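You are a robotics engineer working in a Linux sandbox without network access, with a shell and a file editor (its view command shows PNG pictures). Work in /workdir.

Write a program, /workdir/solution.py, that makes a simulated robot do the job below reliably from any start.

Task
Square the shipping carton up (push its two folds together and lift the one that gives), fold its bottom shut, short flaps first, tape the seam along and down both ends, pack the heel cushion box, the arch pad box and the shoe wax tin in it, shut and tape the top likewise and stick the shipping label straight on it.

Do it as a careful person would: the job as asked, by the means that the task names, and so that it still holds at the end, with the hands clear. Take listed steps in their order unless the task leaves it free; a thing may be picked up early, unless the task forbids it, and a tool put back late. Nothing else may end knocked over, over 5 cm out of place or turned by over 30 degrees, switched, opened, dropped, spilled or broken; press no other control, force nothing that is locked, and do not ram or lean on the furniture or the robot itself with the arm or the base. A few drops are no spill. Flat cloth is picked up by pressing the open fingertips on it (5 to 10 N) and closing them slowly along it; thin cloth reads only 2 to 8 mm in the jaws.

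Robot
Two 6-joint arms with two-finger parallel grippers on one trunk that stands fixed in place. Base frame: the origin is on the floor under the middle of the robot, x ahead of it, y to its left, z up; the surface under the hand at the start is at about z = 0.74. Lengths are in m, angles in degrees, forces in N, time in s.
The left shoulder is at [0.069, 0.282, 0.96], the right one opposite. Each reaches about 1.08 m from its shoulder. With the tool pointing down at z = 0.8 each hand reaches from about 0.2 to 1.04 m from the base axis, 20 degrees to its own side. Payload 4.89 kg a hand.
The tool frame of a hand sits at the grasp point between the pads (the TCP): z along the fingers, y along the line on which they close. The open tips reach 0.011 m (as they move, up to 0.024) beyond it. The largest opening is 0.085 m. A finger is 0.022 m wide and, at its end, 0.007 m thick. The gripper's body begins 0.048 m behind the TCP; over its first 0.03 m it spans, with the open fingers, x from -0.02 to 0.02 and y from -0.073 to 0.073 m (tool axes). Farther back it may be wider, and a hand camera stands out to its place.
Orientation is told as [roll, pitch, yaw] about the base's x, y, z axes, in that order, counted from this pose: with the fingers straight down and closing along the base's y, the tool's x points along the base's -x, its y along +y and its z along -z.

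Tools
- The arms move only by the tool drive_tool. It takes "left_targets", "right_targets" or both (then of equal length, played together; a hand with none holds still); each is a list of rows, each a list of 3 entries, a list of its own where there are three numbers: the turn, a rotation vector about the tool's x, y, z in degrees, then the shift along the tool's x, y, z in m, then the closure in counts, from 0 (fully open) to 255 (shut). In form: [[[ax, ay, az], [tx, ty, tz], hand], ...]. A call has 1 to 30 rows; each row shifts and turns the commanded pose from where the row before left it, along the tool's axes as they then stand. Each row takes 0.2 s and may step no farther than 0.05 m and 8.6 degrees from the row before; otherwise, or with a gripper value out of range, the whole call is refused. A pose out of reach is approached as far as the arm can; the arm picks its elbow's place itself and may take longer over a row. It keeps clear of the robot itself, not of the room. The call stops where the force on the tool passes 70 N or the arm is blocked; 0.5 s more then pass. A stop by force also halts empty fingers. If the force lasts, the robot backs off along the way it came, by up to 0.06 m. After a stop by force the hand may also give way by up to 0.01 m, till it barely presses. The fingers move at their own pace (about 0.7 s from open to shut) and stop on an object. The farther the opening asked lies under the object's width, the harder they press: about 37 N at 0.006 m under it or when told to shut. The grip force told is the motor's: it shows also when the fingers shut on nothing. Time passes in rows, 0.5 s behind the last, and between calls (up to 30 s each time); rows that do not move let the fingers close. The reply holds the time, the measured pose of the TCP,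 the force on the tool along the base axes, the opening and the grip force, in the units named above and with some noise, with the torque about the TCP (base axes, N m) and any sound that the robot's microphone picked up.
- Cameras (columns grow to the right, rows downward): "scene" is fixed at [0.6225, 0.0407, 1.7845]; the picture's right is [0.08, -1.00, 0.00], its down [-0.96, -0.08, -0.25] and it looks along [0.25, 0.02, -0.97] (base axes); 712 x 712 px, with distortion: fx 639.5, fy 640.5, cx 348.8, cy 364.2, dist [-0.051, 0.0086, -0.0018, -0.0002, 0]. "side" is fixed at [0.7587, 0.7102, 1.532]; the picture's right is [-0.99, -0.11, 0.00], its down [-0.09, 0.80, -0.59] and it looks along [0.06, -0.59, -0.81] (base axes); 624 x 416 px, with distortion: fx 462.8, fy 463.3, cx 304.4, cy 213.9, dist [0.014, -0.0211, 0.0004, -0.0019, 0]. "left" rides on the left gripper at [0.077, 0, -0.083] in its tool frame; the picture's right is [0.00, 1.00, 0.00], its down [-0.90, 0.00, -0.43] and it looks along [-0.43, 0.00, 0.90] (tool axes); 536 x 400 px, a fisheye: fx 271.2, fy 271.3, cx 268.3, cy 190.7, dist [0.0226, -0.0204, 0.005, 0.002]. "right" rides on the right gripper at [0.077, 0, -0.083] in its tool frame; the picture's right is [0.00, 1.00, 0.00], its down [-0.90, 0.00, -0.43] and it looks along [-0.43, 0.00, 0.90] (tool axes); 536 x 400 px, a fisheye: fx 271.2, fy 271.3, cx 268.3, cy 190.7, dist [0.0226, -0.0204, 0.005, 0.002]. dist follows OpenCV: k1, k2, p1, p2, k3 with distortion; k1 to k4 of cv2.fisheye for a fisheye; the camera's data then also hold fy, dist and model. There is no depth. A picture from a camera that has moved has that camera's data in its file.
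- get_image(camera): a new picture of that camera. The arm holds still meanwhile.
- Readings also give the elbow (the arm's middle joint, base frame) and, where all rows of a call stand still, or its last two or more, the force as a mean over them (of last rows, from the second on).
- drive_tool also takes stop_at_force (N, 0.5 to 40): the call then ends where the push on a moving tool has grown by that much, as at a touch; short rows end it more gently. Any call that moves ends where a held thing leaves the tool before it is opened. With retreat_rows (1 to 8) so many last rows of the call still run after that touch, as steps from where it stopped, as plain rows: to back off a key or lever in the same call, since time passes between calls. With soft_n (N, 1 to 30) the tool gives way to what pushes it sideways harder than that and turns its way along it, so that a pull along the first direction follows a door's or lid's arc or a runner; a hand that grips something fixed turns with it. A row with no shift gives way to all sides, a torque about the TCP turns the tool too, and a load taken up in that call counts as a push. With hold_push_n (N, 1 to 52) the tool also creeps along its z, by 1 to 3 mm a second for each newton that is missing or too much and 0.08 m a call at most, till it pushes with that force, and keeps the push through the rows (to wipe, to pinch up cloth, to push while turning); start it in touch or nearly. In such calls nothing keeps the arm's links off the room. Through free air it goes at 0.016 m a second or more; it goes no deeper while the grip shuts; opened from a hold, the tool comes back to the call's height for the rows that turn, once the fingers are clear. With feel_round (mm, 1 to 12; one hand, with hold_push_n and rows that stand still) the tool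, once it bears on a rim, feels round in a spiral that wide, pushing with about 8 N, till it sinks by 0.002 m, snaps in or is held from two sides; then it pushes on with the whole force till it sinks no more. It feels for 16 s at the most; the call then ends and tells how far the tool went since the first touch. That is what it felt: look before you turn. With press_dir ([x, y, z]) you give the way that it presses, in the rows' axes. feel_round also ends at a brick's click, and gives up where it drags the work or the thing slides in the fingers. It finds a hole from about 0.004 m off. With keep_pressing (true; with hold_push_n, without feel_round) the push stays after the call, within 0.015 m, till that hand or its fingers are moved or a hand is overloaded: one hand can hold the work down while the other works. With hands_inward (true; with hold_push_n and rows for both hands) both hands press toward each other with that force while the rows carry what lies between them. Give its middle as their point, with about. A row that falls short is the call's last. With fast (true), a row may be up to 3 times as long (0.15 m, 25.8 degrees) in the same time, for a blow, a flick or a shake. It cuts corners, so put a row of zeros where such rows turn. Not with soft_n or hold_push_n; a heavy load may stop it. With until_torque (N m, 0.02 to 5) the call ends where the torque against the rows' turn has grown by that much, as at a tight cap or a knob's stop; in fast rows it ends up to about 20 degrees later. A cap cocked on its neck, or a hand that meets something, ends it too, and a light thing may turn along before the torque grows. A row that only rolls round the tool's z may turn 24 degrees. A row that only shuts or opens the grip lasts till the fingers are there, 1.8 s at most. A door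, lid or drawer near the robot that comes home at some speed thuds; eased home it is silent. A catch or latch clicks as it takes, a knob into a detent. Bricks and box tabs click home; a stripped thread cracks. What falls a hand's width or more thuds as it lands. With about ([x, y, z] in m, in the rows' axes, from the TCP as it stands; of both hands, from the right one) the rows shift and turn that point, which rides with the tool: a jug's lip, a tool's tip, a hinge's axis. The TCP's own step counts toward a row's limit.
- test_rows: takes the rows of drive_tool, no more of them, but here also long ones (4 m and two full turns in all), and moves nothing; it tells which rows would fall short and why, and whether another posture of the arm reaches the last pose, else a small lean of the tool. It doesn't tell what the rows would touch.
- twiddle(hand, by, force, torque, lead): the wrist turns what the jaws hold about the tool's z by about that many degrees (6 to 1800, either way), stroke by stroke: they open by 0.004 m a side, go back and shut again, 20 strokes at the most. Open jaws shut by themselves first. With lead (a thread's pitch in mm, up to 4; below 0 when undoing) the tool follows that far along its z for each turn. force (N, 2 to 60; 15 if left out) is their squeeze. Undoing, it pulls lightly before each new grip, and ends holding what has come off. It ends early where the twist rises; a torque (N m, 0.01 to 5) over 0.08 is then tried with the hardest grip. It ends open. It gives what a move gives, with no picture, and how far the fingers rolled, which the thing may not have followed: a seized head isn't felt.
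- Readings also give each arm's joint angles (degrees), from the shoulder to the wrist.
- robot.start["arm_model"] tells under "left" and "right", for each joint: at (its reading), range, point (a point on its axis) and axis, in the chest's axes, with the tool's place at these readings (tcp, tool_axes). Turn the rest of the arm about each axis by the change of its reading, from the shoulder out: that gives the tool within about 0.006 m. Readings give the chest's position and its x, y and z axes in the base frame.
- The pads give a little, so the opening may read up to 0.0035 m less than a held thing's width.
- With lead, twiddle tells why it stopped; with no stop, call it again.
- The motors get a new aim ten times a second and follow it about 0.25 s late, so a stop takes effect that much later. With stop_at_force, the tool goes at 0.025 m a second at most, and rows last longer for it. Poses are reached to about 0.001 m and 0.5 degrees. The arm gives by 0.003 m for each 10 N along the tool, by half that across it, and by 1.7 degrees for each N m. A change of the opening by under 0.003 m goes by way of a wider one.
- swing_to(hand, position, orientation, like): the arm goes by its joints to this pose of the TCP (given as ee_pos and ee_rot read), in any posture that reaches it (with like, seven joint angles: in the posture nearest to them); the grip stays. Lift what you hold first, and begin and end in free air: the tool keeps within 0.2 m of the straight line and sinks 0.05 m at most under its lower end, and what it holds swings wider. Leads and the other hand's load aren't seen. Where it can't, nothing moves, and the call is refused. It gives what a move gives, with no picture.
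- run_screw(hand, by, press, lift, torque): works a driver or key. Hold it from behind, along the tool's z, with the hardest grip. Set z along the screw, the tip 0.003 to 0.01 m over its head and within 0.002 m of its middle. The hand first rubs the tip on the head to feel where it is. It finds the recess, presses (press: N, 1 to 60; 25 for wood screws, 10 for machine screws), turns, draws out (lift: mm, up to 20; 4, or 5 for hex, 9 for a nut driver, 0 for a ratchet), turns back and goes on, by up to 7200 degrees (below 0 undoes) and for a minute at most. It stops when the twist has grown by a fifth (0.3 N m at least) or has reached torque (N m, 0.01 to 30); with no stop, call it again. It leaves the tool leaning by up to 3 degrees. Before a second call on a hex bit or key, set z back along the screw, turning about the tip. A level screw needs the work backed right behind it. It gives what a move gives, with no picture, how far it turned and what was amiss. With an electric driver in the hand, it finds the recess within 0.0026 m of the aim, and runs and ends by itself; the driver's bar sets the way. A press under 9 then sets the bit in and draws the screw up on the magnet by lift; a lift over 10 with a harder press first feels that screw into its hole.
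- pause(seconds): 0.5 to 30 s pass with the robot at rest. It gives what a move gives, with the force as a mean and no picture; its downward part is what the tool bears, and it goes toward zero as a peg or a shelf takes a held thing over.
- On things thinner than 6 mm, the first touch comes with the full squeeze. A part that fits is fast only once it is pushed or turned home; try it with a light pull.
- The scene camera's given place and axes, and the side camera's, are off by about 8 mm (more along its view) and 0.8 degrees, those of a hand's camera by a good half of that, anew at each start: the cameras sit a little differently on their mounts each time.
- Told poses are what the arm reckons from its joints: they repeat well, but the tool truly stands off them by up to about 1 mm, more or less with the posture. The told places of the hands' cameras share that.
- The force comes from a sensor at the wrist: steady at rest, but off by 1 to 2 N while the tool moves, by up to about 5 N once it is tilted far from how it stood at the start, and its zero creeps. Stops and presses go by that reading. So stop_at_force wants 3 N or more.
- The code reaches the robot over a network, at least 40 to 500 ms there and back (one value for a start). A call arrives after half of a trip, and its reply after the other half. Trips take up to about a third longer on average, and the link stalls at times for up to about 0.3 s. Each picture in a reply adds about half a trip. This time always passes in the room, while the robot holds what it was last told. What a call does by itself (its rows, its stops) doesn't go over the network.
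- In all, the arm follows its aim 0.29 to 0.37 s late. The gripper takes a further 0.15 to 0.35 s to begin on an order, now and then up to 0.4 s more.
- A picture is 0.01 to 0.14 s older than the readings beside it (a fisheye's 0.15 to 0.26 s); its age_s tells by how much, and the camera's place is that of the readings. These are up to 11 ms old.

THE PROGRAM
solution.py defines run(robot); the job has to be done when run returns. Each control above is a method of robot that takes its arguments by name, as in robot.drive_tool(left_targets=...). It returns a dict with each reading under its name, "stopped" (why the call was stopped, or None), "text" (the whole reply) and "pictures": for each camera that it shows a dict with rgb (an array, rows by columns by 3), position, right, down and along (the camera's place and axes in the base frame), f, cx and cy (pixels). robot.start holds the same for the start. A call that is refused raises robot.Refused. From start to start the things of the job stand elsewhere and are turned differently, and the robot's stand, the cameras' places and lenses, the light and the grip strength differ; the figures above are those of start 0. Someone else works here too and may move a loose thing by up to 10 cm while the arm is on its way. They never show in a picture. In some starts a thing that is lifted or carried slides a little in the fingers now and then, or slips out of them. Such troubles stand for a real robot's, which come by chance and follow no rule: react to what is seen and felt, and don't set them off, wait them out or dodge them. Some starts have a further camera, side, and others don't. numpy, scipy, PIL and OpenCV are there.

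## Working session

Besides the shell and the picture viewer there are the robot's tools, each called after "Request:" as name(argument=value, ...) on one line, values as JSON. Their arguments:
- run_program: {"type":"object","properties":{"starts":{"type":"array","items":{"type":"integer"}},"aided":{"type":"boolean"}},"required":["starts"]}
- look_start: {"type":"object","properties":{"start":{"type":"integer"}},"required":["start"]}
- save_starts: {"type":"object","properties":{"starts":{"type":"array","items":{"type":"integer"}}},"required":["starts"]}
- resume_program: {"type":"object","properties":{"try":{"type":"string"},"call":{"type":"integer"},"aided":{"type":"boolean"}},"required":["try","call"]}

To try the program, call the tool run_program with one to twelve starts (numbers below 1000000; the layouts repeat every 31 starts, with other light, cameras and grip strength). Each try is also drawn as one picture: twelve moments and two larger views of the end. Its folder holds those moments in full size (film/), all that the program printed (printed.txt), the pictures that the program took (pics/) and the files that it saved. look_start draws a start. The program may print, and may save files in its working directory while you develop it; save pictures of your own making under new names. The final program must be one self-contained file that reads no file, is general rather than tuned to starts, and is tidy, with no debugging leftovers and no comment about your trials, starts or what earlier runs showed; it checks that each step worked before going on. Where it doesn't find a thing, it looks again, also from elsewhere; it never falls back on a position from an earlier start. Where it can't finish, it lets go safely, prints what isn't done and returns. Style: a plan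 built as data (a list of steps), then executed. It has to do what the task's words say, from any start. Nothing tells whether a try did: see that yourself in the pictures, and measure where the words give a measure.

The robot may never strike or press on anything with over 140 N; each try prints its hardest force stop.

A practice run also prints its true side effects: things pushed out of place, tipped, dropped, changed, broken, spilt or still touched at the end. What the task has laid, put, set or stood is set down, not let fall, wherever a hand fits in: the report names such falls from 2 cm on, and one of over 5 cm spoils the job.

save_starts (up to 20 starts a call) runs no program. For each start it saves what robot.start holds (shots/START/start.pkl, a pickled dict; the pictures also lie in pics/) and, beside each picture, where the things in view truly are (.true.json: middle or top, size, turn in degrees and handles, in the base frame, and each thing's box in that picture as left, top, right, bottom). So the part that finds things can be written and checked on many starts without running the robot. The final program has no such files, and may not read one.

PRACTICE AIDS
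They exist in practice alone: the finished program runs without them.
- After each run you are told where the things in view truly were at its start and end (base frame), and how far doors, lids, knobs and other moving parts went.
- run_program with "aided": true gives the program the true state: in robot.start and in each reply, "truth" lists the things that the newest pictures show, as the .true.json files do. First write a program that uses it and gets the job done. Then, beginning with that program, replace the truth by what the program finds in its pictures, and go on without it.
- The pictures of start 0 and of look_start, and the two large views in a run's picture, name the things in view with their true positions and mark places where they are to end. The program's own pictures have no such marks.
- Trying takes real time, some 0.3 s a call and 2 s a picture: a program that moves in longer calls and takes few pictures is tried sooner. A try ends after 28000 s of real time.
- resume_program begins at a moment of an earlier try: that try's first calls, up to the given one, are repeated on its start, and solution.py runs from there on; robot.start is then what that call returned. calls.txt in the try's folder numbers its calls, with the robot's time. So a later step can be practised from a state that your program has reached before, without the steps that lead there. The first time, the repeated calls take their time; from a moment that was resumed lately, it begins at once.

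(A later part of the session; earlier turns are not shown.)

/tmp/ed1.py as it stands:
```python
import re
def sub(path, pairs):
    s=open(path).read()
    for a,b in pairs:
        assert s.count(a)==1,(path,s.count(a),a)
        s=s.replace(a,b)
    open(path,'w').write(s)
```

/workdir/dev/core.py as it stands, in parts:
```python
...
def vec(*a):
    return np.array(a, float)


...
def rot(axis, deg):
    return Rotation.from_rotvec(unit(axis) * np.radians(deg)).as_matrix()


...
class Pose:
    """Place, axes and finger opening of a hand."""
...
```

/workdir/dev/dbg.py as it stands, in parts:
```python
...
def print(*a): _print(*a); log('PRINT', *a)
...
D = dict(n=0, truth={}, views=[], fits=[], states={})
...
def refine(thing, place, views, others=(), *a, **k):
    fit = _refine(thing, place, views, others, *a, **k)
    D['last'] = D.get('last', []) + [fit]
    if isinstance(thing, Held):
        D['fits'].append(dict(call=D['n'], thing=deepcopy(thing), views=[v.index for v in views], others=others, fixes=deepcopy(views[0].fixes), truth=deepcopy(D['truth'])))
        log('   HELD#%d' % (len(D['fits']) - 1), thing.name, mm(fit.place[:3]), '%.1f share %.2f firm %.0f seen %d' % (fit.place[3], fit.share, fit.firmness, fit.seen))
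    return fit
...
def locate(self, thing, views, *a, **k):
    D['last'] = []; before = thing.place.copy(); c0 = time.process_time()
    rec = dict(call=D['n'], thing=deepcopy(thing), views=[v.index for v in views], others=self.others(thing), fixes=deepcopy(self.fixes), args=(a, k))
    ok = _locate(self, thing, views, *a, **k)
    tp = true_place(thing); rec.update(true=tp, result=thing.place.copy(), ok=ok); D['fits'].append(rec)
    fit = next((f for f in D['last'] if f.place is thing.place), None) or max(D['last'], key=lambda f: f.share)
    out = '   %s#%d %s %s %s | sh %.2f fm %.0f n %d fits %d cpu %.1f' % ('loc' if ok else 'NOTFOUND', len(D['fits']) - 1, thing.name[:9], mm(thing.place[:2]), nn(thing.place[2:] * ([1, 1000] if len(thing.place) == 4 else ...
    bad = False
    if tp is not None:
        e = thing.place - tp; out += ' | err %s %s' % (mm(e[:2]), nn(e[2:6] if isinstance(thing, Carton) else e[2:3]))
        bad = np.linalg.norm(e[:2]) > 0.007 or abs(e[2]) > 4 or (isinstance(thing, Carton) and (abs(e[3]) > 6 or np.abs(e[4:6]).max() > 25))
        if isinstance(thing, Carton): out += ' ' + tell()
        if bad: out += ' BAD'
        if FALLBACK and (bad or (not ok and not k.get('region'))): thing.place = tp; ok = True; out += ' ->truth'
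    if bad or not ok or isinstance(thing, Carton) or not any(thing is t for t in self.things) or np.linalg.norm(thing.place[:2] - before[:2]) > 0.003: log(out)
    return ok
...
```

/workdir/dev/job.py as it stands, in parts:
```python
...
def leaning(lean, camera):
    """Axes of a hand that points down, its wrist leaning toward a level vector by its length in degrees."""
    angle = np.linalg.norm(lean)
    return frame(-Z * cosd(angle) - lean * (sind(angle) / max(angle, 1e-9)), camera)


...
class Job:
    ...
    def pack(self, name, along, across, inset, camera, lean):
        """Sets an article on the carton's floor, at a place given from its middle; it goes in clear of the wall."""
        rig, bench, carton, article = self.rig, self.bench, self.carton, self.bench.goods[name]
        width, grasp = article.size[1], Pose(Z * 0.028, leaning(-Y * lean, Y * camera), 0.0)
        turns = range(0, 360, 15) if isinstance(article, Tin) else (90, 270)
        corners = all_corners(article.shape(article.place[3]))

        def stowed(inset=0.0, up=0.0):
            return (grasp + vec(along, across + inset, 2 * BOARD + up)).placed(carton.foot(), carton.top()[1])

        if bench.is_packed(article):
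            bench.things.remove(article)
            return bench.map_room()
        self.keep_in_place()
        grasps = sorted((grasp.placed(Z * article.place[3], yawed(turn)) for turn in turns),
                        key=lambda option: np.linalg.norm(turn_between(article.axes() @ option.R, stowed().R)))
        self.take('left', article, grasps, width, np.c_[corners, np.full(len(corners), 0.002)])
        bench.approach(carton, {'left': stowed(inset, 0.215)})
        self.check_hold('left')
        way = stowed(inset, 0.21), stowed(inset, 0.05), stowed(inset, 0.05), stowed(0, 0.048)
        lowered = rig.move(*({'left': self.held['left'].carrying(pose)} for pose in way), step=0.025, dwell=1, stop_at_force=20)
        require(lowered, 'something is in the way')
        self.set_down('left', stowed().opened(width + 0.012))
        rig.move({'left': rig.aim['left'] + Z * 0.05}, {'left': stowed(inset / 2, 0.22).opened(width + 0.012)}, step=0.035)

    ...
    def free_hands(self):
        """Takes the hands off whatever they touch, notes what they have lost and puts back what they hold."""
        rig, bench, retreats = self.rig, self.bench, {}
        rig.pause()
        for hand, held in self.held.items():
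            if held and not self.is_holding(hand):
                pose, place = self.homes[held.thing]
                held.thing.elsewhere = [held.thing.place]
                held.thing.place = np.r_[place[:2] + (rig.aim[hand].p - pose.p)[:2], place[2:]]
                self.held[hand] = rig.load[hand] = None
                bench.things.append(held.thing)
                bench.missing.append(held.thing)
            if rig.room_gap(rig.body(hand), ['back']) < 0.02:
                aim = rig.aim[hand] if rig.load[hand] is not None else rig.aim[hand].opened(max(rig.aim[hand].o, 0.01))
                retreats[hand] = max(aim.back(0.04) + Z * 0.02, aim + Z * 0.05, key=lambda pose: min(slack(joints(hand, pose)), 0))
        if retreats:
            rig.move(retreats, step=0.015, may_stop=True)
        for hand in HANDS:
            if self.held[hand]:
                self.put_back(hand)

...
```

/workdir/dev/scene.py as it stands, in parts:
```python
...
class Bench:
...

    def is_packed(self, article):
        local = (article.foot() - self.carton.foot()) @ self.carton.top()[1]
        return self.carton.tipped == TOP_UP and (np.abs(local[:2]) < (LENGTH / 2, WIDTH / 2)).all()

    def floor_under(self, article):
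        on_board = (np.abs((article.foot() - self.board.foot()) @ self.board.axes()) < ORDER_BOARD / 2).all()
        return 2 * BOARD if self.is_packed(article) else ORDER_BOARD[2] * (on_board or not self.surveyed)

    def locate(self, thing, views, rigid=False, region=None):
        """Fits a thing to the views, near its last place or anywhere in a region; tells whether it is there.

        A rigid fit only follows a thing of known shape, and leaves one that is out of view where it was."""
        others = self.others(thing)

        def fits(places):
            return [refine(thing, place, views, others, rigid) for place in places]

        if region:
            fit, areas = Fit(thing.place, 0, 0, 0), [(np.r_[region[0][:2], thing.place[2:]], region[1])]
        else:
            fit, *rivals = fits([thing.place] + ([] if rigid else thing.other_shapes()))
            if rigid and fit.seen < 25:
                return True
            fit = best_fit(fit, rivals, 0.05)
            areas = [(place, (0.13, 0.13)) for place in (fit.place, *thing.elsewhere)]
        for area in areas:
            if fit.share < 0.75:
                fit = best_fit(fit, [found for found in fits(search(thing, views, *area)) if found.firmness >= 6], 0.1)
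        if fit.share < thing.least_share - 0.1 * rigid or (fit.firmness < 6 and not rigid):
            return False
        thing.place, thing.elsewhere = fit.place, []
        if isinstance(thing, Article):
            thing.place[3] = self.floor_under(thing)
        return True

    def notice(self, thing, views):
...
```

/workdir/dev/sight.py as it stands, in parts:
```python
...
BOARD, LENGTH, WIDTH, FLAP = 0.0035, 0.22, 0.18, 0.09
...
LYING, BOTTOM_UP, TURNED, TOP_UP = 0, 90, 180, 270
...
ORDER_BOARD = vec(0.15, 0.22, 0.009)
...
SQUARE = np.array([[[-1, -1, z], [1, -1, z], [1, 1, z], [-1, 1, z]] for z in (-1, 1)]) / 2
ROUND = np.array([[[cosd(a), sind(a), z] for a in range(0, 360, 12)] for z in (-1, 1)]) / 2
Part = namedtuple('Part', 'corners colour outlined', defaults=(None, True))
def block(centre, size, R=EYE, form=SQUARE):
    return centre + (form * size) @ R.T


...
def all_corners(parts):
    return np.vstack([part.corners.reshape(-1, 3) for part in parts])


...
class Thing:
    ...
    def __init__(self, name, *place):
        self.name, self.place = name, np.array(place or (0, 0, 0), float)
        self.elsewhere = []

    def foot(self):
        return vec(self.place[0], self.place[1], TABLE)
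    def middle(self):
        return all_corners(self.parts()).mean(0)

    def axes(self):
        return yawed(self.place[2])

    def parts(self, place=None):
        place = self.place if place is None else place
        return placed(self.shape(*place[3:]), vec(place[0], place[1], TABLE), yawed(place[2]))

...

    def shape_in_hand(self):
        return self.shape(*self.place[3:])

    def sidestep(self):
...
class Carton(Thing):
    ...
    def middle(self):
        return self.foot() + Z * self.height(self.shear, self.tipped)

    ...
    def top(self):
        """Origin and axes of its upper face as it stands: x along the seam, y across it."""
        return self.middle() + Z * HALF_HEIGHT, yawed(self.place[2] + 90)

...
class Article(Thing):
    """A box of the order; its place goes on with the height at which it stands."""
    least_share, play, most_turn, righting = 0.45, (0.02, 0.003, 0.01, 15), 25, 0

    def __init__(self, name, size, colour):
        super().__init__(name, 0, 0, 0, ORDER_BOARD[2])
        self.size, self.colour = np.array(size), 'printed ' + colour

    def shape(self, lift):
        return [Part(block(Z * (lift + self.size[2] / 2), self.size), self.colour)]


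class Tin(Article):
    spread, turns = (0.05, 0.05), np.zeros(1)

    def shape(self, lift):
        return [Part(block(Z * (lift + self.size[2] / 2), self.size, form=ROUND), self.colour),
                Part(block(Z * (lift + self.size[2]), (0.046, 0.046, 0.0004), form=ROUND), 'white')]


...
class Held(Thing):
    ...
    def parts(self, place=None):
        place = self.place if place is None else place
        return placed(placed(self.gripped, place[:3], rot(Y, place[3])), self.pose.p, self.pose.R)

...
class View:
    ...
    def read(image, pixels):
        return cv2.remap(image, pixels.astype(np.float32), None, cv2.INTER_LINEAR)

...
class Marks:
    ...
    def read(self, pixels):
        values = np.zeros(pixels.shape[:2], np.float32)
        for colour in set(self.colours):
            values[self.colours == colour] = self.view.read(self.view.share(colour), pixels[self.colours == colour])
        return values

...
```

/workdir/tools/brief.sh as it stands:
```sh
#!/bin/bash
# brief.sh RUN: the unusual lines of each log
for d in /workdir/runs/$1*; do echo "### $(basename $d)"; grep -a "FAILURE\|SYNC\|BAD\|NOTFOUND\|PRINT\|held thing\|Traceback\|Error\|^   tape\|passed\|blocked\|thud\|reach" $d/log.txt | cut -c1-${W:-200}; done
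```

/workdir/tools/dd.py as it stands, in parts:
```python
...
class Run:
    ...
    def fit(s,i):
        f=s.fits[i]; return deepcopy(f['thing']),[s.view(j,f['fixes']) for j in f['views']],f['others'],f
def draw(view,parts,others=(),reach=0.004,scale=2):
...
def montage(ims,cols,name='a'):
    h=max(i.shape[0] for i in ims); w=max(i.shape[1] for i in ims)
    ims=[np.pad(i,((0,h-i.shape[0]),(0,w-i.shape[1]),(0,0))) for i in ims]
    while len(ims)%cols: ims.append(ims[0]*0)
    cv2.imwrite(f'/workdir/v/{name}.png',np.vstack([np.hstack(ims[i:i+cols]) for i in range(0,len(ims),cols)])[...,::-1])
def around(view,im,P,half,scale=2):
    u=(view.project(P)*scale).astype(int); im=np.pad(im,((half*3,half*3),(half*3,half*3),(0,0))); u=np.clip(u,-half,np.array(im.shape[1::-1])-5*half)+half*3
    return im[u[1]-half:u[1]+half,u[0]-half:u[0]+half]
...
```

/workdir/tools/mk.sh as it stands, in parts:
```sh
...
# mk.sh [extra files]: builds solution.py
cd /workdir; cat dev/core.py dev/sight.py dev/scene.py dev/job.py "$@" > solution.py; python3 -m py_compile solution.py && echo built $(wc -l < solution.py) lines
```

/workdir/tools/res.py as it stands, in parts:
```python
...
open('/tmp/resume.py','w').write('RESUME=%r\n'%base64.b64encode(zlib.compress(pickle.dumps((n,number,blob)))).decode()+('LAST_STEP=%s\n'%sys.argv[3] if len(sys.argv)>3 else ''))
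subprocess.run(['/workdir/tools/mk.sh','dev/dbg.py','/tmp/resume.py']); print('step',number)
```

```bash
cd /workdir; awk '/== step 16/{p=1} p' runs/046_start118/log.txt | cut -c1-200 | head -48; tools/brief.sh 046 | grep -v SYNC | grep -v "make_room.*held thing" | cut -c1-200
```

```text
== step 16 pack the shoe wax tin after call 232 rss 328
233 521.0 take:1507/tr/ap[28] |l 885 305 855 F-0.5 0.0 -0.3 o74.8
237 525.1 take:1509[3] |l 880 297 815 F-0.6 -0.1 -0.2 o74.8
238 527.9 take:1510[2] |l 874 292 776 F-0.4 -0.4 -0.4 o74.8
239 530.4 take:1511/gr[1] |l 874 292 777 F-0.1 -0.1 -0.3 o55.6
240 532.2 take:1521[4] |l 863 292 846 F-0.3 0.5 -0.4 o55.2
FAILURE the shoe wax tin has slipped out of the fingers [('pack', 1710), ('take', 1522), ('check_hold', 1543), ('see_hold', 1533), ('feel_hold', 1528), ('require', 2000), ('require', 26)]
PRINT Trouble while trying to pack the shoe wax tin: the shoe wax tin has slipped out of the fingers.
244 538.7 recover:1814/tr/fi[10] |l 810 442 1035 F-0.5 0.6 -1.1 o85.3 |r 716 237 1036 F1.2 -0.8 1.0 o85.3
   NOTFOUND#39 shoe wax  864.5 291.8 0.0 9.0 | sh 0.27 fm 25 n 198 fits 7 cpu 0.4
249 545.4 recover:1814/tr/fi[11] |l 705 279 1035 F-0.4 0.1 0.5 o85.3 |r 773 162 1037 F-0.1 -0.3 1.1 o85.3
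   SYNC left -1.0 0.8 -1.3 0.4 -0.1 0.0
   NOTFOUND#40 shoe wax  864.5 291.8 0.0 9.0 | sh 0.38 fm 19 n 139 fits 7 cpu 0.4
   NOTFOUND#41 shoe wax  864.5 291.8 0.0 9.0 | sh 0.38 fm 19 n 139 fits 3 cpu 0.2
254 551.3 recover:1814/tr/fi[6] |l 727 371 1037 F0.1 0.0 -0.4 o85.3 |r 773 162 1036 F0.5 -0.8 0.7 o85.3
   NOTFOUND#42 shoe wax  864.5 291.8 0.0 9.0 | sh 0.27 fm 14 n 143 fits 7 cpu 0.4
   NOTFOUND#43 shoe wax  864.5 291.8 0.0 9.0 | sh 0.27 fm 14 n 143 fits 3 cpu 0.2
PRINT Trouble while trying to pack the shoe wax tin: the shoe wax tin is not to be seen.
260 558.6 recover:1814/tr/fi[6] |l 706 278 1037 F-0.7 0.9 0.4 o85.3 |r 773 162 1037 F0.5 -0.1 0.5 o85.3
   NOTFOUND#44 shoe wax  864.5 291.8 0.0 9.0 | sh 0.39 fm 19 n 140 fits 7 cpu 0.4
265 564.3 recover:1814/tr/fi[6] |l 727 371 1037 F-0.2 -0.2 0.2 o85.3 |r 773 162 1037 F1.0 -0.1 0.6 o85.3
   NOTFOUND#45 shoe wax  864.5 291.8 0.0 9.0 | sh 0.27 fm 14 n 143 fits 7 cpu 0.4
   NOTFOUND#46 shoe wax  864.5 291.8 0.0 9.0 | sh 0.27 fm 14 n 143 fits 3 cpu 0.2
270 569.3 recover:1814/tr/fi[1] |l 727 371 1037 F-0.2 0.0 0.0 o85.3 |r 773 162 1037 F1.7 0.0 0.2 o85.3
   NOTFOUND#47 shoe wax  864.5 291.8 0.0 9.0 | sh 0.26 fm 13 n 143 fits 7 cpu 0.4
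   NOTFOUND#48 shoe wax  864.5 291.8 0.0 9.0 | sh 0.26 fm 13 n 143 fits 3 cpu 0.2
PRINT Trouble while trying to pack the shoe wax tin: the shoe wax tin is not to be seen.
276 575.5 recover:1814/tr/fi[1] |l 727 371 1037 F0.2 -0.2 -0.2 o85.3 |r 773 162 1037 F1.1 -0.2 0.0 o85.3
   NOTFOUND#49 shoe wax  864.5 291.8 0.0 9.0 | sh 0.27 fm 14 n 143 fits 7 cpu 0.4
281 580.3 recover:1814/tr/fi[1] |l 727 371 1037 F0.7 0.1 -0.2 o85.3 |r 773 162 1037 F1.1 0.5 0.5 o85.3
   NOTFOUND#50 shoe wax  864.5 291.8 0.0 9.0 | sh 0.27 fm 14 n 143 fits 7 cpu 0.4
   NOTFOUND#51 shoe wax  864.5 291.8 0.0 9.0 | sh 0.27 fm 14 n 143 fits 3 cpu 0.2
286 586.3 recover:1814/tr/fi[6] |l 810 442 1036 F-0.5 0.3 0.0 o85.3 |r 716 238 1037 F1.1 -1.0 0.6 o85.3
   NOTFOUND#52 shoe wax  864.5 291.8 0.0 9.0 | sh 0.28 fm 27 n 198 fits 7 cpu 0.5
   NOTFOUND#53 shoe wax  864.5 291.8 0.0 9.0 | sh 0.28 fm 27 n 198 fits 3 cpu 0.2
PRINT Trouble while trying to pack the shoe wax tin: the shoe wax tin is not to be seen.
292 593.7 recover:1814/tr/fi[6] |l 726 371 1038 F-0.2 0.3 -0.4 o85.3 |r 773 162 1037 F0.5 0.4 0.4 o85.3
   NOTFOUND#54 shoe wax  864.5 291.8 0.0 9.0 | sh 0.32 fm 13 n 142 fits 7 cpu 0.4
297 599.5 recover:1814/tr/fi[6] |l 810 441 1037 F-0.6 0.4 -0.7 o85.3 |r 715 238 1037 F0.7 -0.8 -0.4 o85.3
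   NOTFOUND#55 shoe wax  864.5 291.8 0.0 9.0 | sh 0.25 fm 22 n 198 fits 7 cpu 0.4
   NOTFOUND#56 shoe wax  864.5 291.8 0.0 9.0 | sh 0.25 fm 22 n 198 fits 3 cpu 0.2
302 606.4 recover:1814/tr/fi[11] |l 707 277 1037 F0.6 0.0 0.5 o85.3 |r 774 162 1037 F1.3 0.2 -0.2 o85.3
   NOTFOUND#57 shoe wax  864.5 291.8 0.0 9.0 | sh 0.38 fm 19 n 140 fits 7 cpu 0.4
   NOTFOUND#58 shoe wax  864.5 291.8 0.0 9.0 | sh 0.37 fm 18 n 139 fits 3 cpu 0.2
PRINT Trouble while trying to pack the shoe wax tin: the shoe wax tin is not to be seen.
308 614.9 recover:1814/tr/fi[12] |l 811 441 1038 F0.2 1.1 -1.4 o85.3 |r 716 238 1036 F1.9 0.1 0.4 o85.3
   NOTFOUND#59 shoe wax  864.5 291.8 0.0 9.0 | sh 0.29 fm 27 n 198 fits 7 cpu 0.4
313 621.7 recover:1814/tr/fi[11] |l 707 278 1036 F-0.1 0.2 0.2 o85.3 |r 774 161 1037 F1.3 0.0 -0.1 o85.3
### 046_start101
   tape |43 48 -21 |30 47 -27 |23 50 -25 |18 51 -21 |15 52 -12 |16 53 3 |20 53 21 |- - 20 |- - 15 |- 53 - |- 51 -
177 370.1 carry:1425[8] |l 740 177 837 F1.1 -3.4 1.9 o49.6 |r 740 -96 837 F-2.1 -1.8 1.2 o49.1 STOP in row 6 (right hand): the held thing left the tool;
   tape |44 45 -25 |30 47 -23 |23 50 -15 |19 52 3 |16 52 13 |16 54 12 |20 53 7 |- - 48 |- - 51 |- 54 - |- 53 -
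PRINT The carton is packed, taped and labelled.
### 046_start103
   tape |- 44 -20 |- 43 -24 |43 46 -23 |35 48 -19 |27 49 -9 |19 49 5 |12 48 20 |- - 23 |- - 20 |- 47 - |- 46 -
FAILURE the arch pad box has slid in the fingers [('pack', 1710), ('take', 1522), ('check_hold', 1545), ('require', 2000), ('require', 26)]
PRINT Trouble while trying to pack the arch pad box: the arch pad box has slid in the fingers.
   tape |49 45 -22 |47 44 -21 |41 47 -12 |35 48 3 |31 50 12 |23 50 9 |18 50 5 |- - 49 |- - 45 |- 52 - |- 51 -
PRINT The carton is packed, taped and labelled.
### 046_start107
   tape |31 43 -18 |36 46 -23 |38 49 -20 |39 49 -16 |40 49 -4 |42 49 12 |41 47 26 |- - 19 |- - 19 |- 46 - |- 44 -
177 400.5 carry:1424[26] |l 672 164 927 F-1.4 3.9 0.5 o50.1 |r 798 -77 928 F1.3 -1.5 -2.7 o50.4 STOP in row 14 (left hand): the held thing left the tool;
   tape |34 45 -19 |33 46 -19 |36 49 -7 |37 50 11 |38 52 26 |38 51 24 |41 48 23 |- - 45 |- - 42 |- 43 - |- 43 -
PRINT The carton is packed, taped and labelled.
### 046_start108
   tape |43 41 -8 |45 41 -16 |42 46 -15 |42 47 -8 |42 48 4 |37 47 20 |33 45 35 |- - 24 |- - 20 |- 49 - |- 46 -
161 355.2 carry:1425[8] |l 739 187 837 F-0.5 1.2 -0.2 o50.4 |r 740 -88 836 F0.2 4.6 2.7 o49.3 STOP in row 6 (left hand): the held thing left the tool; 
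175 384.1 carry:1425[8] |l 740 188 808 F-0.4 1.3 0.0 o53.6 |r 743 -88 811 F0.7 3.5 2.5 o50.4 STOP in row 7 (left hand): the held thing left the tool; 
   tape |- 41 -12 |43 45 -9 |43 47 4 |43 49 21 |41 49 28 |39 48 23 |35 47 17 |- - 45 |- - 38 |- 52 - |- 47 -
PRINT The carton is packed, taped and labelled.
### 046_start112
FAILURE the carton did not slide along [('make_room', 1312), ('require', 2000), ('require', 26)]
PRINT Trouble while trying to make room at the folds of the carton: the carton did not slide along.
   tape |8 41 -21 |6 43 -25 |9 44 -23 |16 47 -17 |20 49 -7 |26 49 8 |34 48 23 |- - 25 |- - 21 |- 47 - |- 47 -
   tape |15 40 -22 |8 45 -20 |9 48 -8 |15 51 9 |19 51 18 |22 51 18 |31 49 8 |- - 49 |- - 48 |- 55 - |- 49 -
PRINT The carton is packed, taped and labelled.
### 046_start113
   tape |39 47 -24 |26 49 -32 |18 51 -31 |14 52 -25 |15 55 -15 |17 55 -1 |24 54 16 |- - 17 |- - 15 |- 52 - |- 50 -
   tape |41 48 -26 |27 50 -24 |19 53 -16 |17 54 2 |16 56 8 |19 57 4 |24 56 0 |- - 50 |- - 46 |- 56 - |- 55 -
PRINT The carton is packed, taped and labelled.
### 046_start114
   tape |33 40 -11 |23 41 -16 |17 42 -13 |15 48 -4 |15 46 11 |16 48 24 |22 46 36 |- - 26 |- - 28 |- 48 - |- 46 -
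   tape |36 41 -16 |23 42 -11 |17 47 2 |15 47 23 |14 49 27 |16 52 20 |21 47 16 |- - 56 |- - 49 |- 50 - |- 54 -
PRINT The carton is packed, taped and labelled.
### 046_start116
   tape |28 41 -11 |26 42 -16 |27 45 -12 |28 47 -5 |31 48 10 |32 47 27 |36 45 40 |- - 26 |- - 24 |- 47 - |- 45 -
179 355.1 carry:1425[8] |l 739 193 808 F0.9 0.3 1.7 o50.4 |r 738 -82 809 F1.9 -0.9 -0.7 o50.4 STOP in row 6 (right hand): the held thing left the tool;
   tape |30 43 -11 |28 43 -6 |26 46 10 |27 48 28 |29 49 36 |31 48 34 |34 47 30 |- - 49 |- - 46 |- 47 - |- 45 -
PRINT The carton is packed, taped and labelled.
### 046_start118
   tape |14 46 -23 |5 47 -27 |4 49 -25 |5 51 -18 |9 51 -9 |16 52 7 |25 51 23 |- - 22 |- - 20 |- 49 - |- 47 -
FAILURE the shoe wax tin has slipped out of the fingers [('pack', 1710), ('take', 1522), ('check_hold', 1543), ('see_hold', 1533), ('feel_hold', 1528), ('require', 2000), ('require', 26)]
PRINT Trouble while trying to pack the shoe wax tin: the shoe wax tin has slipped out of the fingers.
   NOTFOUND#39 shoe wax  864.5 291.8 0.0 9.0 | sh 0.27 fm 25 n 198 fits 7 cpu 0.4
   NOTFOUND#40 shoe wax  864.5 291.8 0.0 9.0 | sh 0.38 fm 19 n 139 fits 7 cpu 0.4
   NOTFOUND#41 shoe wax  864.5 291.8 0.0 9.0 | sh 0.38 fm 19 n 139 fits 3 cpu 0.2
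   NOTFOUND#42 shoe wax  864.5 291.8 0.0 9.0 | sh 0.27 fm 14 n 143 fits 7 cpu 0.4
   NOTFOUND#43 shoe wax  864.5 291.8 0.0 9.0 | sh 0.27 fm 14 n 143 fits 3 cpu 0.2
PRINT Trouble while trying to pack the shoe wax tin: the shoe wax tin is not to be seen.
   NOTFOUND#44 shoe wax  864.5 291.8 0.0 9.0 | sh 0.39 fm 19 n 140 fits 7 cpu 0.4
   NOTFOUND#45 shoe wax  864.5 291.8 0.0 9.0 | sh 0.27 fm 14 n 143 fits 7 cpu 0.4
   NOTFOUND#46 shoe wax  864.5 291.8 0.0 9.0 | sh 0.27 fm 14 n 143 fits 3 cpu 0.2
   NOTFOUND#47 shoe wax  864.5 291.8 0.0 9.0 | sh 0.26 fm 13 n 143 fits 7 cpu 0.4
   NOTFOUND#48 shoe wax  864.5 291.8 0.0 9.0 | sh 0.26 fm 13 n 143 fits 3 cpu 0.2
PRINT Trouble while trying to pack the shoe wax tin: the shoe wax tin is not to be seen.
   NOTFOUND#49 shoe wax  864.5 291.8 0.0 9.0 | sh 0.27 fm 14 n 143 fits 7 cpu 0.4
   NOTFOUND#50 shoe wax  864.5 291.8 0.0 9.0 | sh 0.27 fm 14 n 143 fits 7 cpu 0.4
   NOTFOUND#51 shoe wax  864.5 291.8 0.0 9.0 | sh 0.27 fm 14 n 143 fits 3 cpu 0.2
   NOTFOUND#52 shoe wax  864.5 291.8 0.0 9.0 | sh 0.28 fm 27 n 198 fits 7 cpu 0.5
   NOTFOUND#53 shoe wax  864.5 291.8 0.0 9.0 | sh 0.28 fm 27 n 198 fits 3 cpu 0.2
PRINT Trouble while trying to pack the shoe wax tin: the shoe wax tin is not to be seen.
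   NOTFOUND#54 shoe wax  864.5 291.8 0.0 9.0 | sh 0.32 fm 13 n 142 fits 7 cpu 0.4
   NOTFOUND#55 shoe wax  864.5 291.8 0.0 9.0 | sh 0.25 fm 22 n 198 fits 7 cpu 0.4
   NOTFOUND#56 shoe wax  864.5 291.8 0.0 9.0 | sh 0.25 fm 22 n 198 fits 3 cpu 0.2
   NOTFOUND#57 shoe wax  864.5 291.8 0.0 9.0 | sh 0.38 fm 19 n 140 fits 7 cpu 0.4
   NOTFOUND#58 shoe wax  864.5 291.8 0.0 9.0 | sh 0.37 fm 18 n 139 fits 3 cpu 0.2
PRINT Trouble while trying to pack the shoe wax tin: the shoe wax tin is not to be seen.
   NOTFOUND#59 shoe wax  864.5 291.8 0.0 9.0 | sh 0.29 fm 27 n 198 fits 7 cpu 0.4
   NOTFOUND#60 shoe wax  864.5 291.8 0.0 9.0 | sh 0.38 fm 19 n 138 fits 7 cpu 0.4
   NOTFOUND#61 shoe wax  864.5 291.8 0.0 9.0 | sh 0.38 fm 19 n 139 fits 3 cpu 0.2
   NOTFOUND#62 shoe wax  864.5 291.8 0.0 9.0 | sh 0.28 fm 14 n 143 fits 7 cpu 0.4
   NOTFOUND#63 shoe wax  864.5 291.8 0.0 9.0 | sh 0.28 fm 14 n 143 fits 3 cpu 0.2
PRINT Trouble while trying to pack the shoe wax tin: the shoe wax tin is not to be seen.
PRINT Not done: pack the shoe wax tin; fold the short top flaps; fold the long top flaps; tape the top; put the gun back; check the top tape; peel the label off the feeder; stick the label on; check t
### 046_start119
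   tape |53 38 -2 |51 40 -7 |49 42 -3 |52 46 6 |54 45 19 |53 47 32 |51 45 45 |- - 28 |- - 24 |- 47 - |- 47 -
   tape |51 41 -5 |48 42 1 |50 47 15 |49 50 32 |51 49 35 |47 48 28 |52 47 24 |- - 57 |- - 53 |- 54 - |- 47 -
PRINT The carton is packed, taped and labelled.
### 046_start96
   tape |37 42 -18 |19 41 -23 |2 46 -21 |-9 46 -15 |-14 47 -4 |-16 47 11 |- 46 26 |- - 22 |- - 21 |- 49 - |- 48 -
161 363.4 carry:1425[8] |l 739 72 837 F-3.2 3.3 0.9 o52.8 |r 739 -210 837 F-1.7 4.8 -1.2 o52.8 STOP in row 7 (left hand): the held thing left the tool; 
   tape |45 41 -21 |32 43 -19 |10 47 -8 |-6 48 8 |-13 49 13 |-16 51 4 |- 51 -3 |- - 48 |- - 47 |- 54 - |- 55 -
PRINT The carton is packed, taped and labelled.
### 046_start98
   tape |14 45 -17 |8 46 -23 |7 49 -23 |8 50 -19 |12 51 -11 |17 50 4 |25 48 21 |- - 16 |- - 13 |- 48 - |- 47 -
   tape |19 45 -20 |9 48 -20 |7 49 -13 |9 51 5 |11 52 17 |16 52 17 |22 50 17 |- - 48 |- - 43 |- 52 - |- 51 -
PRINT The carton is packed, taped and labelled.
```

```bash
cd /workdir; python3 tools/edge.py 046
```

```text
046_start101 90. [0.9 0.0 0.8 -0.2    ] W -181 126 F-5,1 | top -93 191 F-1,10 | h2 283 49 F-0,4 | edge 299 24 F7,1 | end 299 -3 F5,1
046_start101 270 [1.7 -0.2 0.5 -1.1   ] W -182 126 F-5,1 | top -94 191 F-2,10 | h2 283 49 F-0,3 | edge 300 25 F8,0 | end 300 -4 F6,1
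046_start103 90. [2.6 -0.2 2.1 -3.8   ] W -180 128 F-4,-0 | top -92 195 F-1,12 | h2 286 51 F-1,2 | edge 302 25 F6,-0 | end 302 -3 F5,-0
046_start103 270 [4.1 -0.2 2.8 -6.9   ] W -183 128 F-5,0 | top -92 195 F-2,12 | h2 286 50 F-0,1 | edge 303 24 F8,-0 | end 302 -4 F5,-1
046_start107 90. [-0.4 -0.0 0.5 -0.2  ] W -180 124 F-6,0 | top -92 191 F-2,13 | h2 283 50 F-1,3 | edge 300 24 F5,1 | end 299 -4 F7,1
046_start107 270 [-0.9 -1.1 0.6 -0.4  ] W -182 123 F-5,1 | top -94 190 F-1,12 | h2 281 50 F-0,3 | edge 298 28 F7,9 | end 298 -4 F6,2
046_start108 90. [-0.2 0.0 1.4 -1.1   ] W -184 125 F-5,1 | top -94 193 F-1,13 | h2 281 51 F0,3 | edge 298 26 F7,1 | end 298 -2 F5,1
046_start108 270 [-0.0 0.0 1.4 -1.0   ] W -184 124 F-5,-0 | top -95 191 F-2,13 | h2 280 50 F-1,3 | edge 299 27 F11,8 | end 299 -4 F5,1
046_start112 90. [2.4 1.0 1.1 -1.1    ] W -183 127 F-6,1 | top -93 192 F-2,10 | h2 284 49 F-0,4 | edge 301 24 F5,1 | end 301 -5 F5,1
046_start112 270 [1.9 1.0 0.7 -1.1    ] W -183 126 F-5,0 | top -92 191 F-1,8 | h2 284 49 F0,4 | edge 300 28 F10,8 | end 300 -3 F5,1
046_start113 90. [0.6 -0.0 1.8 0.5    ] W -181 125 F-5,1 | top -94 191 F-1,12 | h2 283 48 F-0,4 | edge 300 22 F6,1 | end 300 -6 F6,1
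046_start113 270 [0.5 0.1 1.2 -0.9    ] W -181 125 F-5,-0 | top -94 190 F-2,11 | h2 282 50 F-1,1 | edge 300 25 F7,1 | end 299 -3 F4,0
046_start114 90. [0.8 0.5 0.2 -1.0    ] W -181 125 F-5,-0 | top -92 192 F-1,13 | h2 284 49 F-0,4 | edge 301 23 F7,0 | end 300 -6 F5,-0
046_start114 270 [2.8 0.8 1.6 -2.2    ] W -185 128 F-4,0 | top -95 193 F-0,8 | h2 284 50 F-0,4 | edge 300 29 F11,8 | end 300 -3 F6,-0
046_start116 90. [-1.2 0.1 1.9 -0.5   ] W -178 123 F-5,0 | top -94 191 F-2,13 | h2 281 51 F-1,2 | edge 296 27 F3,5 | end 298 -2 F7,0
046_start116 270 [-0.1 0.5 1.9 -1.8   ] W -177 124 F-5,1 | top -94 191 F-2,12 | h2 282 50 F0,2 | edge 300 27 F10,6 | end 300 -3 F5,0
046_start118 90. [1.3 0.7 0.6 -1.0    ] W -183 126 F-5,-0 | top -94 191 F-2,9 | h2 283 51 F-1,4 | edge 299 26 F6,1 | end 298 -3 F6,1
046_start119 90. [2.2 0.2 0.1 -0.8    ] W -181 127 F-6,1 | top -94 192 F-1,9 | h2 284 52 F-0,4 | edge 300 27 F6,1 | end 300 -1 F5,2
046_start119 270 [1.5 -0.5 0.3 -0.8   ] W -182 126 F-6,1 | top -94 190 F-1,8 | h2 284 50 F-1,4 | edge 299 25 F6,1 | end 299 -3 F4,1
046_start96  90. [2.3 -0.3 2.2 -0.6   ] W -183 127 F-5,-0 | top -94 193 F-1,10 | h2 283 50 F-1,4 | edge 300 25 F5,1 | end 300 -3 F5,0
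046_start96  270 [1.3 -0.4 2.0 -0.4   ] W -183 126 F-4,-1 | top -94 191 F-1,9 | h2 281 49 F0,3 | edge 298 24 F6,1 | end 298 -3 F7,1
046_start98  90. [0.1 0.4 1.1 -0.4    ] W -183 125 F-5,0 | top -95 191 F-2,10 | h2 281 50 F-1,4 | edge 297 25 F6,0 | end 297 -3 F5,1
046_start98  270 [0.2 0.2 1.2 -0.3    ] W -183 125 F-5,1 | top -94 190 F-1,10 | h2 282 50 F-1,2 | edge 299 28 F9,7 | end 299 -3 F6,1
```

```bash
cd /workdir; cat > /tmp/a.py <<'E'
exec(open('/workdir/tools/dd.py').read())
R=Run('046_start118')
ims=[]
for i in (39,40):
    th,views,others,f=R.fit(i); th.place=vec(0.824,0.2,0,0)
    for v in views:
        im=draw(v,th.parts(),others,scale=3)
        ims.append(around(v,im,th.middle(),200,3))
    print(refine(th,th.place,views,others))
montage(ims,3)
E
python3 /tmp/a.py
```

```text
Fit(place=array([0.8, 0.2, 0. , 0. ]), share=np.float64(0.4797979797979798), firmness=np.float64(38.56696376777343), seen=np.int64(198))
Fit(place=array([0.8, 0.2, 0. , 0. ]), share=np.float64(0.46099290780141844), firmness=np.float64(24.374567630163806), seen=np.int64(141))
```

View /workdir/v/a.png

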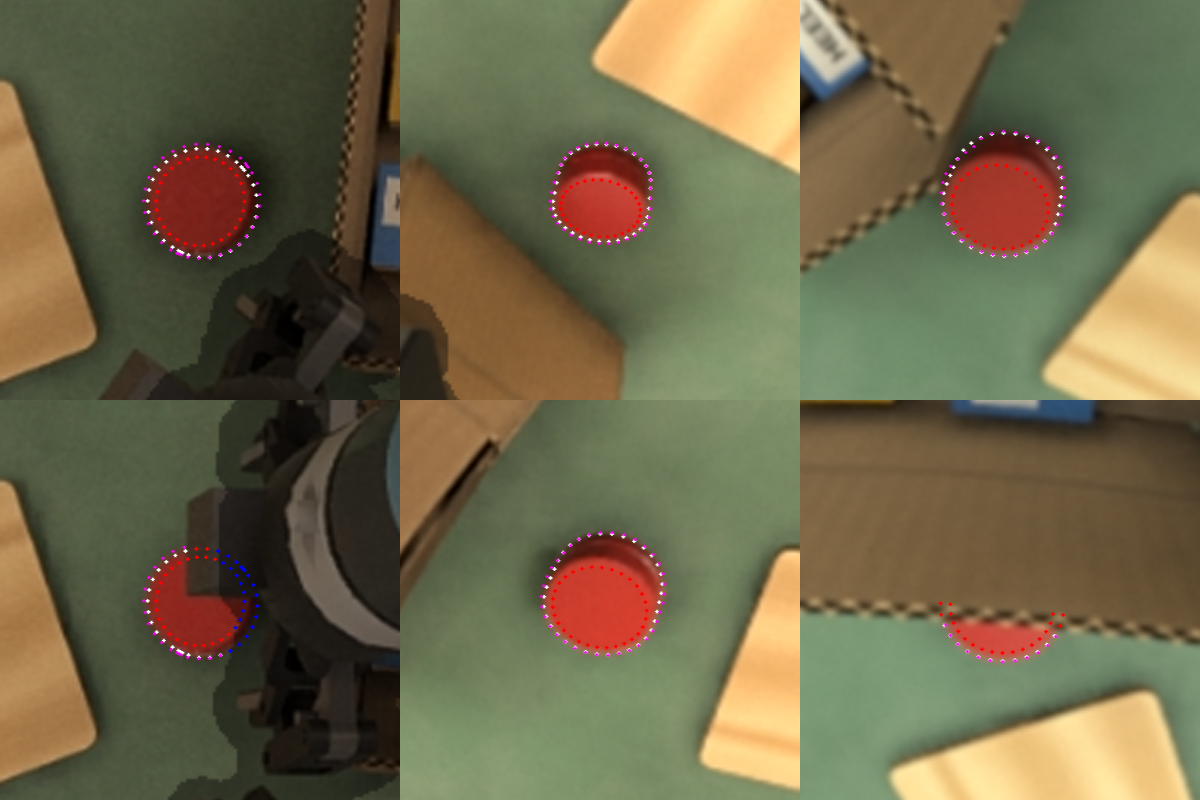

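```bash
cd /workdir; python3 - <<'E'
exec(open('/tmp/ed1.py').read().split('\nsub(')[0])
sub('dev/sight.py',[
("""        self.elsewhere = []

    def foot""","""        self.elsewhere, self.dropped = [], False

    def foot"""),
("""    def shape_in_hand(self):
        return self.shape(*self.place[3:])
""","""    def postures(self, place):
        \"\"\"A place with each posture in which it may have come to rest there.\"\"\"
        return [place]

    def shape_in_hand(self):
        return self.shape(*self.place[3:])
"""),
("""    \"\"\"A box of the order; its place goes on with the height at which it stands.\"\"\"
    least_share, play, most_turn, righting = 0.45, (0.02, 0.003, 0.01, 15), 25, 0

    def __init__(self, name, size, colour):
        super().__init__(name, 0, 0, 0, ORDER_BOARD[2])
        self.size, self.colour = np.array(size), 'printed ' + colour

    def shape(self, lift):
        return [Part(block(Z * (lift + self.size[2] / 2), self.size), self.colour)]


class Tin(Article):
    spread, turns = (0.05, 0.05), np.zeros(1)

    def shape(self, lift):
        return [Part(block(Z * (lift + self.size[2] / 2), self.size, form=ROUND), self.colour),
                Part(block(Z * (lift + self.size[2]), (0.046, 0.046, 0.0004), form=ROUND), 'white')]
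""","""    \"\"\"A box of the order; its place goes on with the height at which it stands and how far it has rolled over.\"\"\"
    least_share, play, most_turn, righting = 0.45, (0.02, 0.003, 0.01, 15), 25, 0
    form, falls = SQUARE, ((0, 0), (0, 90))

    def __init__(self, name, size, colour):
        super().__init__(name, 0, 0, 0, ORDER_BOARD[2], 0)
        self.size, self.colour = np.array(size), 'printed ' + colour

    def extent(self, rolled):
        return np.abs(rot(X, rolled)) @ self.size

    def shape(self, lift, rolled):
        return [Part(block(Z * (lift + self.extent(rolled)[2] / 2), self.size, rot(X, rolled), self.form), self.colour)]

    def postures(self, place):
        return [np.r_[place[:2], place[2] + turn, place[3], rolled] for turn, rolled in self.falls] if self.dropped else [place]

    def grip_turns(self):
        return 90, 270


class Tin(Article):
    spread, turns = (0.05, 0.05), np.zeros(1)
    form, falls = ROUND, ((0, 0), (0, 180), *product(range(0, 180, 15), [90]))

    def shape(self, lift, rolled):
        label = Part(block(Z * (lift + self.size[2]), (0.046, 0.046, 0.0004), form=ROUND), 'white')
        return super().shape(lift, rolled) + ([] if rolled else [label])

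    def grip_turns(self):
        return super().grip_turns() if self.place[4] == 90 else range(0, 360, 15)
""")])
sub('dev/scene.py',[
("""    def is_packed(self, article):
        local = (article.foot() - self.carton.foot()) @ self.carton.top()[1]
        return self.carton.tipped == TOP_UP and (np.abs(local[:2]) < (LENGTH / 2, WIDTH / 2)).all()

    def floor_under(self, article):
        on_board = (np.abs((article.foot() - self.board.foot()) @ self.board.axes()) < ORDER_BOARD / 2).all()
        return 2 * BOARD if self.is_packed(article) else ORDER_BOARD[2] * (on_board or not self.surveyed)
""","""    def is_in_carton(self, place):
        local = (place[:2] - self.carton.place[:2]) @ self.carton.top()[1][:2, :2]
        return self.carton.tipped == TOP_UP and (np.abs(local) < (LENGTH / 2, WIDTH / 2)).all()

    def grounded(self, thing, place):
        \"\"\"A thing's place; that of an article gets the height of what it would stand on there.\"\"\"
        if not (isinstance(thing, Article) and self.surveyed):
            return place
        on_board = (np.abs((place[:2] - self.board.place[:2]) @ self.board.axes()[:2, :2]) < ORDER_BOARD[:2] / 2).all()
        return np.r_[place[:3], 2 * BOARD if self.is_in_carton(place) else ORDER_BOARD[2] * on_board, place[4:]]
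"""),
("""            return [refine(thing, place, views, others, rigid) for place in places]
""","""            starts = places if rigid else [start for place in places for start in thing.postures(place)]
            return [refine(thing, self.grounded(thing, start), views, others, rigid) for start in starts]
"""),
("""        thing.place, thing.elsewhere = fit.place, []
        if isinstance(thing, Article):
            thing.place[3] = self.floor_under(thing)
        return True
""","""        thing.place, thing.elsewhere = self.grounded(thing, fit.place), []
        return True
""")])
sub('dev/job.py',[
("""        width, grasp = article.size[1], Pose(Z * 0.028, leaning(-Y * lean, Y * camera), 0.0)
        turns = range(0, 360, 15) if isinstance(article, Tin) else (90, 270)
        corners = all_corners(article.shape(article.place[3]))
""","""        width, grasp = article.extent(article.place[4])[1], Pose(Z * 0.028, leaning(-Y * lean, Y * camera), 0.0)
        corners = all_corners(article.shape_in_hand())
"""),
("bench.is_packed(article)","bench.is_in_carton(article.place)"),
("for turn in turns),","for turn in article.grip_turns()),"),
("""                held.thing.elsewhere = [held.thing.place]
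""","""                held.thing.elsewhere, held.thing.dropped = [held.thing.place], True
""")])
sub('dev/dbg.py',[("fit = next((f for f in D['last'] if f.place is thing.place), None)","fit = next((f for f in D['last'] if np.array_equal(f.place[:3], thing.place[:3])), None)"),
("([1, 1000] if len(thing.place) == 4 else 1)","([1, 1000, 1][:len(thing.place) - 2] if len(thing.place) in (4, 5) else 1)")])
E
grep -n "is_packed\|floor_under\|\.size\[" dev/{core,sight,scene,job,dbg}.py tools/dry2.py; cat tools/dry2.py
```

```text
dev/sight.py:164:        label = Part(block(Z * (lift + self.size[2]), (0.046, 0.046, 0.0004), form=ROUND), 'white')
# dry2.py starts... : kinematic dry run of the whole plan with stubbed vision
import sys,os,time,pickle,builtins
src=''.join(open('/workdir/dev/%s.py'%n).read() for n in('core','sight','scene','job'))
exec(compile(src,'solution.py','exec'))
TR=pickle.load(open('/workdir/tools/truth2.pkl','rb')); np.set_printoptions(precision=3,suppress=True,linewidth=200)
VERB=os.environ.get('V'); LIM=float(os.environ.get('LIM',0.003))
class Fake:
    def __init__(s,st):
        s.t=0; s.n=0; s.pics=0; s.P={h:Pose(st[h+'_ee_pos'],Rotation.from_euler('xyz',st[h+'_ee_rot'],degrees=True).as_matrix()@DOWN,st[h+'_opening']) for h in HANDS}; s.job=None; s.tq=0; s.start=s.rd(); s.notes={}; s.width=None
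    def rd(s):
        d={'t':s.t,'stopped':None,'text':'heard: rip'}; s.tq+=0.6
        for h in HANDS:
            d[h+'_ee_pos']=s.P[h].p.tolist(); d[h+'_ee_rot']=Rotation.from_matrix(s.P[h].R@DOWN).as_euler('xyz',degrees=True).tolist(); d[h+'_opening']=s.P[h].o; d[h+'_contact_force']=[0,0,0]; d[h+'_grip_force']=35; d[h+'_ft_torque']=[-s.tq*.64,-s.tq*.77,0]
            if s.job and s.width and s.width[0]==h and s.P[h].o<s.width[1]: d[h+'_opening']=s.width[1]
        return d
    def pause(s,seconds): s.t+=seconds+0.3; return s.rd()
    def drive_tool(s,left_targets=None,right_targets=None,**kw):
        T={h:t for h,t in zip(HANDS,(left_targets,right_targets)) if t}; s.n+=1; n=len(next(iter(T.values()))); worst={}; rig=s.job.rig
        f=sys._getframe().f_back; trav=False
        while f.f_code.co_name in('play','move','travel','grip','roll','lay','approach'): trav|=f.f_code.co_name=='travel'; f=f.f_back
        for i in range(n):
            for h,t in T.items():
                a,d,g=t[i]; P=s.P[h]
                assert np.linalg.norm(d)<=0.05 and np.linalg.norm(a)<=8.6,(a,d)
                q0=joints(h,P); s.P[h]=P=Pose(P.p+P.R@d,P.R@Rotation.from_rotvec(np.radians(a)).as_matrix(),OPEN*(1-g/255)); q=joints(h,P)
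                if slack(q)<-2: worst[h+' limit']=np.round(q)
                if np.abs(q-q0).max()>30: worst[h+' jump']=np.round(q-q0)
            if i%2 and i<n-1: continue
            B={h:rig.body(h,s.P[h].opened(max(s.P[h].o,s.width[1] if s.width and s.width[0]==h and rig.load[h] is not None else 0))) for h in HANDS}
            G={'arms':ball_gap(*B.values())}; G.update({h[0]+'-'+k:b.gap(B[h]) for h in T for k,b in rig.room.items()})
            for k,v in G.items():
                if k[2:]=='carton' and not trav and f.f_code.co_name not in('pack','set_down'): continue
                if k[2:]=='bench' and f.f_code.co_name in('open_up','gives','make_room','set_square','take','set_down','put_back'): continue
                if f.f_code.co_name in('take','set_down','put_back') and (k[2:] in('order board',) or f.f_code.co_name=='take' and k[2:]==f.f_locals['thing'].name and (n==1 or k[2]=='s')): continue
                if f.f_code.co_name=='set_down' and k[2:]=='carton': v=rig.room['carton'].gap(B[k[0]=='l' and 'left' or 'right'][lambda_(B[k[0]=='l' and 'left' or 'right'])]) if 0 else rig.room['carton'].gap((lambda b:b[b[:,2]>TABLE+0.035])(B['left' if k[0]=='l' else 'right']))
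                if f.f_code.co_name=='label' and k=='r-label feeder': continue
                if v<LIM: worst[k]=round(float(min(v,worst.get(k,1))),4)
        s.t+=0.2*n+0.8
        if worst: print('   !!',s.title,'|',f.f_code.co_name,f.f_lineno,'travel' if trav else '',worst)
        r=s.rd()
        if f.f_code.co_name=='tape' and f.f_locals.get('steepness',0)>=55: r['text']='heard: snap'
        if f.f_code.co_name=='set_down' and 'stop_at_force' in kw: r['stopped']='touch'
        return r
def true_places(b,T):
    t=T['shipping carton inside']; y=t['yaw']+90; c=np.array(t['top'])+yawed(y)@vec(0.045,-0.09,0); b.carton.place[:3]=c[0],c[1],y
    ok=True
    for th,n in [(b.gun,'red tape gun'),(b.feeder,'shipping label'),(b.board,'arch pad box')]+[(g,g.name) for g in b.goods.values()]:
        t=T.get(n)
        if not t and n=='shipping label' and 'label feeder' in T: t=dict(T['label feeder']); t['centre']=np.array(t['centre'])-yawed(t['yaw']+90)@X*0.014
        if not t: print('missing',n); ok=False; continue
        c=np.array(t['centre']); y=t['yaw']
        if th is b.gun: c=c-yawed(y)@vec(-0.1425,0.0515,0)
        if th is b.feeder: y+=90
        th.place[:3]=c[0],c[1],y; b.things.append(th)
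    b.things.append(b.carton); b.back=back_of_bench(max(1.02,b.gun.place[0]+0.07),b.carton.place[1]+0.27); b.map_room(); b.surveyed=True; return ok
def shoot(self,*c): self.rig.pause(); self.rig.robot.t+=0.5*len(c); self.rig.robot.pics+=len(c); return []
Bench.shoot=shoot; Bench.locate=lambda *a,**k:True
Job.see_hold=lambda self,h: self.bench.shoot(h)
refine=lambda *a,**k: Fit(0,0,0,0)
Rig.bear_down=Bench.calibrate=lambda *a: None
_take=Job.take
def take(self,hand,thing,grasp,width,*a): self.rig.robot.width=(hand,width); _take(self,hand,thing,grasp,width,*a)
Job.take=take
_sd=Job.set_down
def sd(self,*a): _sd(self,*a); self.rig.robot.width=None
Job.set_down=sd
_choose=Rig.choose
def choose(self,options,stations,ignore=(),enough=0.02):
    o=_choose(self,options,stations,ignore,enough); l=self.leeway(stations(o),ignore)
    if (VERB or l<min(enough-0.004,0.008)) and not isinstance(o,Pose) and not(isinstance(o,tuple) and isinstance(o[1],Pose)): print('      choose',self.robot.title,o,'%.3f'%l)
    return o
Rig.choose=choose
if __name__=='__main__':
  for s in map(int,sys.argv[1:]):
    st=pickle.load(open(f'/workdir/shots/{s}/start.pkl','rb')); F=Fake(st); F.job=job=Job(F); t0=time.process_time(); print('== start',s); F.title='survey'
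    job.rig.travel({h: camera_pose(vec(0.55, 0.03 + 0.3 * SIDE[h], 1.2), vec(0.82, 0.03 + 0.28 * SIDE[h], TABLE)) for h in HANDS})
    if not true_places(job.bench,TR[s]): continue
    print('   flat',job.carton.place[:3],'->',job.sliding_way()[-1:],'work',job.work_place())
    for step in PLAN[1:]:
        F.title=step.title; t1=F.t; c1=time.process_time()
        try: step.action(job,*step.arguments)
        except Failure as e:
            import traceback; print('   FAIL',step.title,e,[(f.name,f.lineno) for f in traceback.extract_tb(e.__traceback__)][1:]); break
        if VERB: print('   %-40s sim %.0f cpu %.1f'%(step.title,F.t-t1,time.process_time()-c1))
    print('   calls',F.n,'pics',F.pics,'sim',round(F.t),'cpu',round(time.process_time()-t0,1))
```

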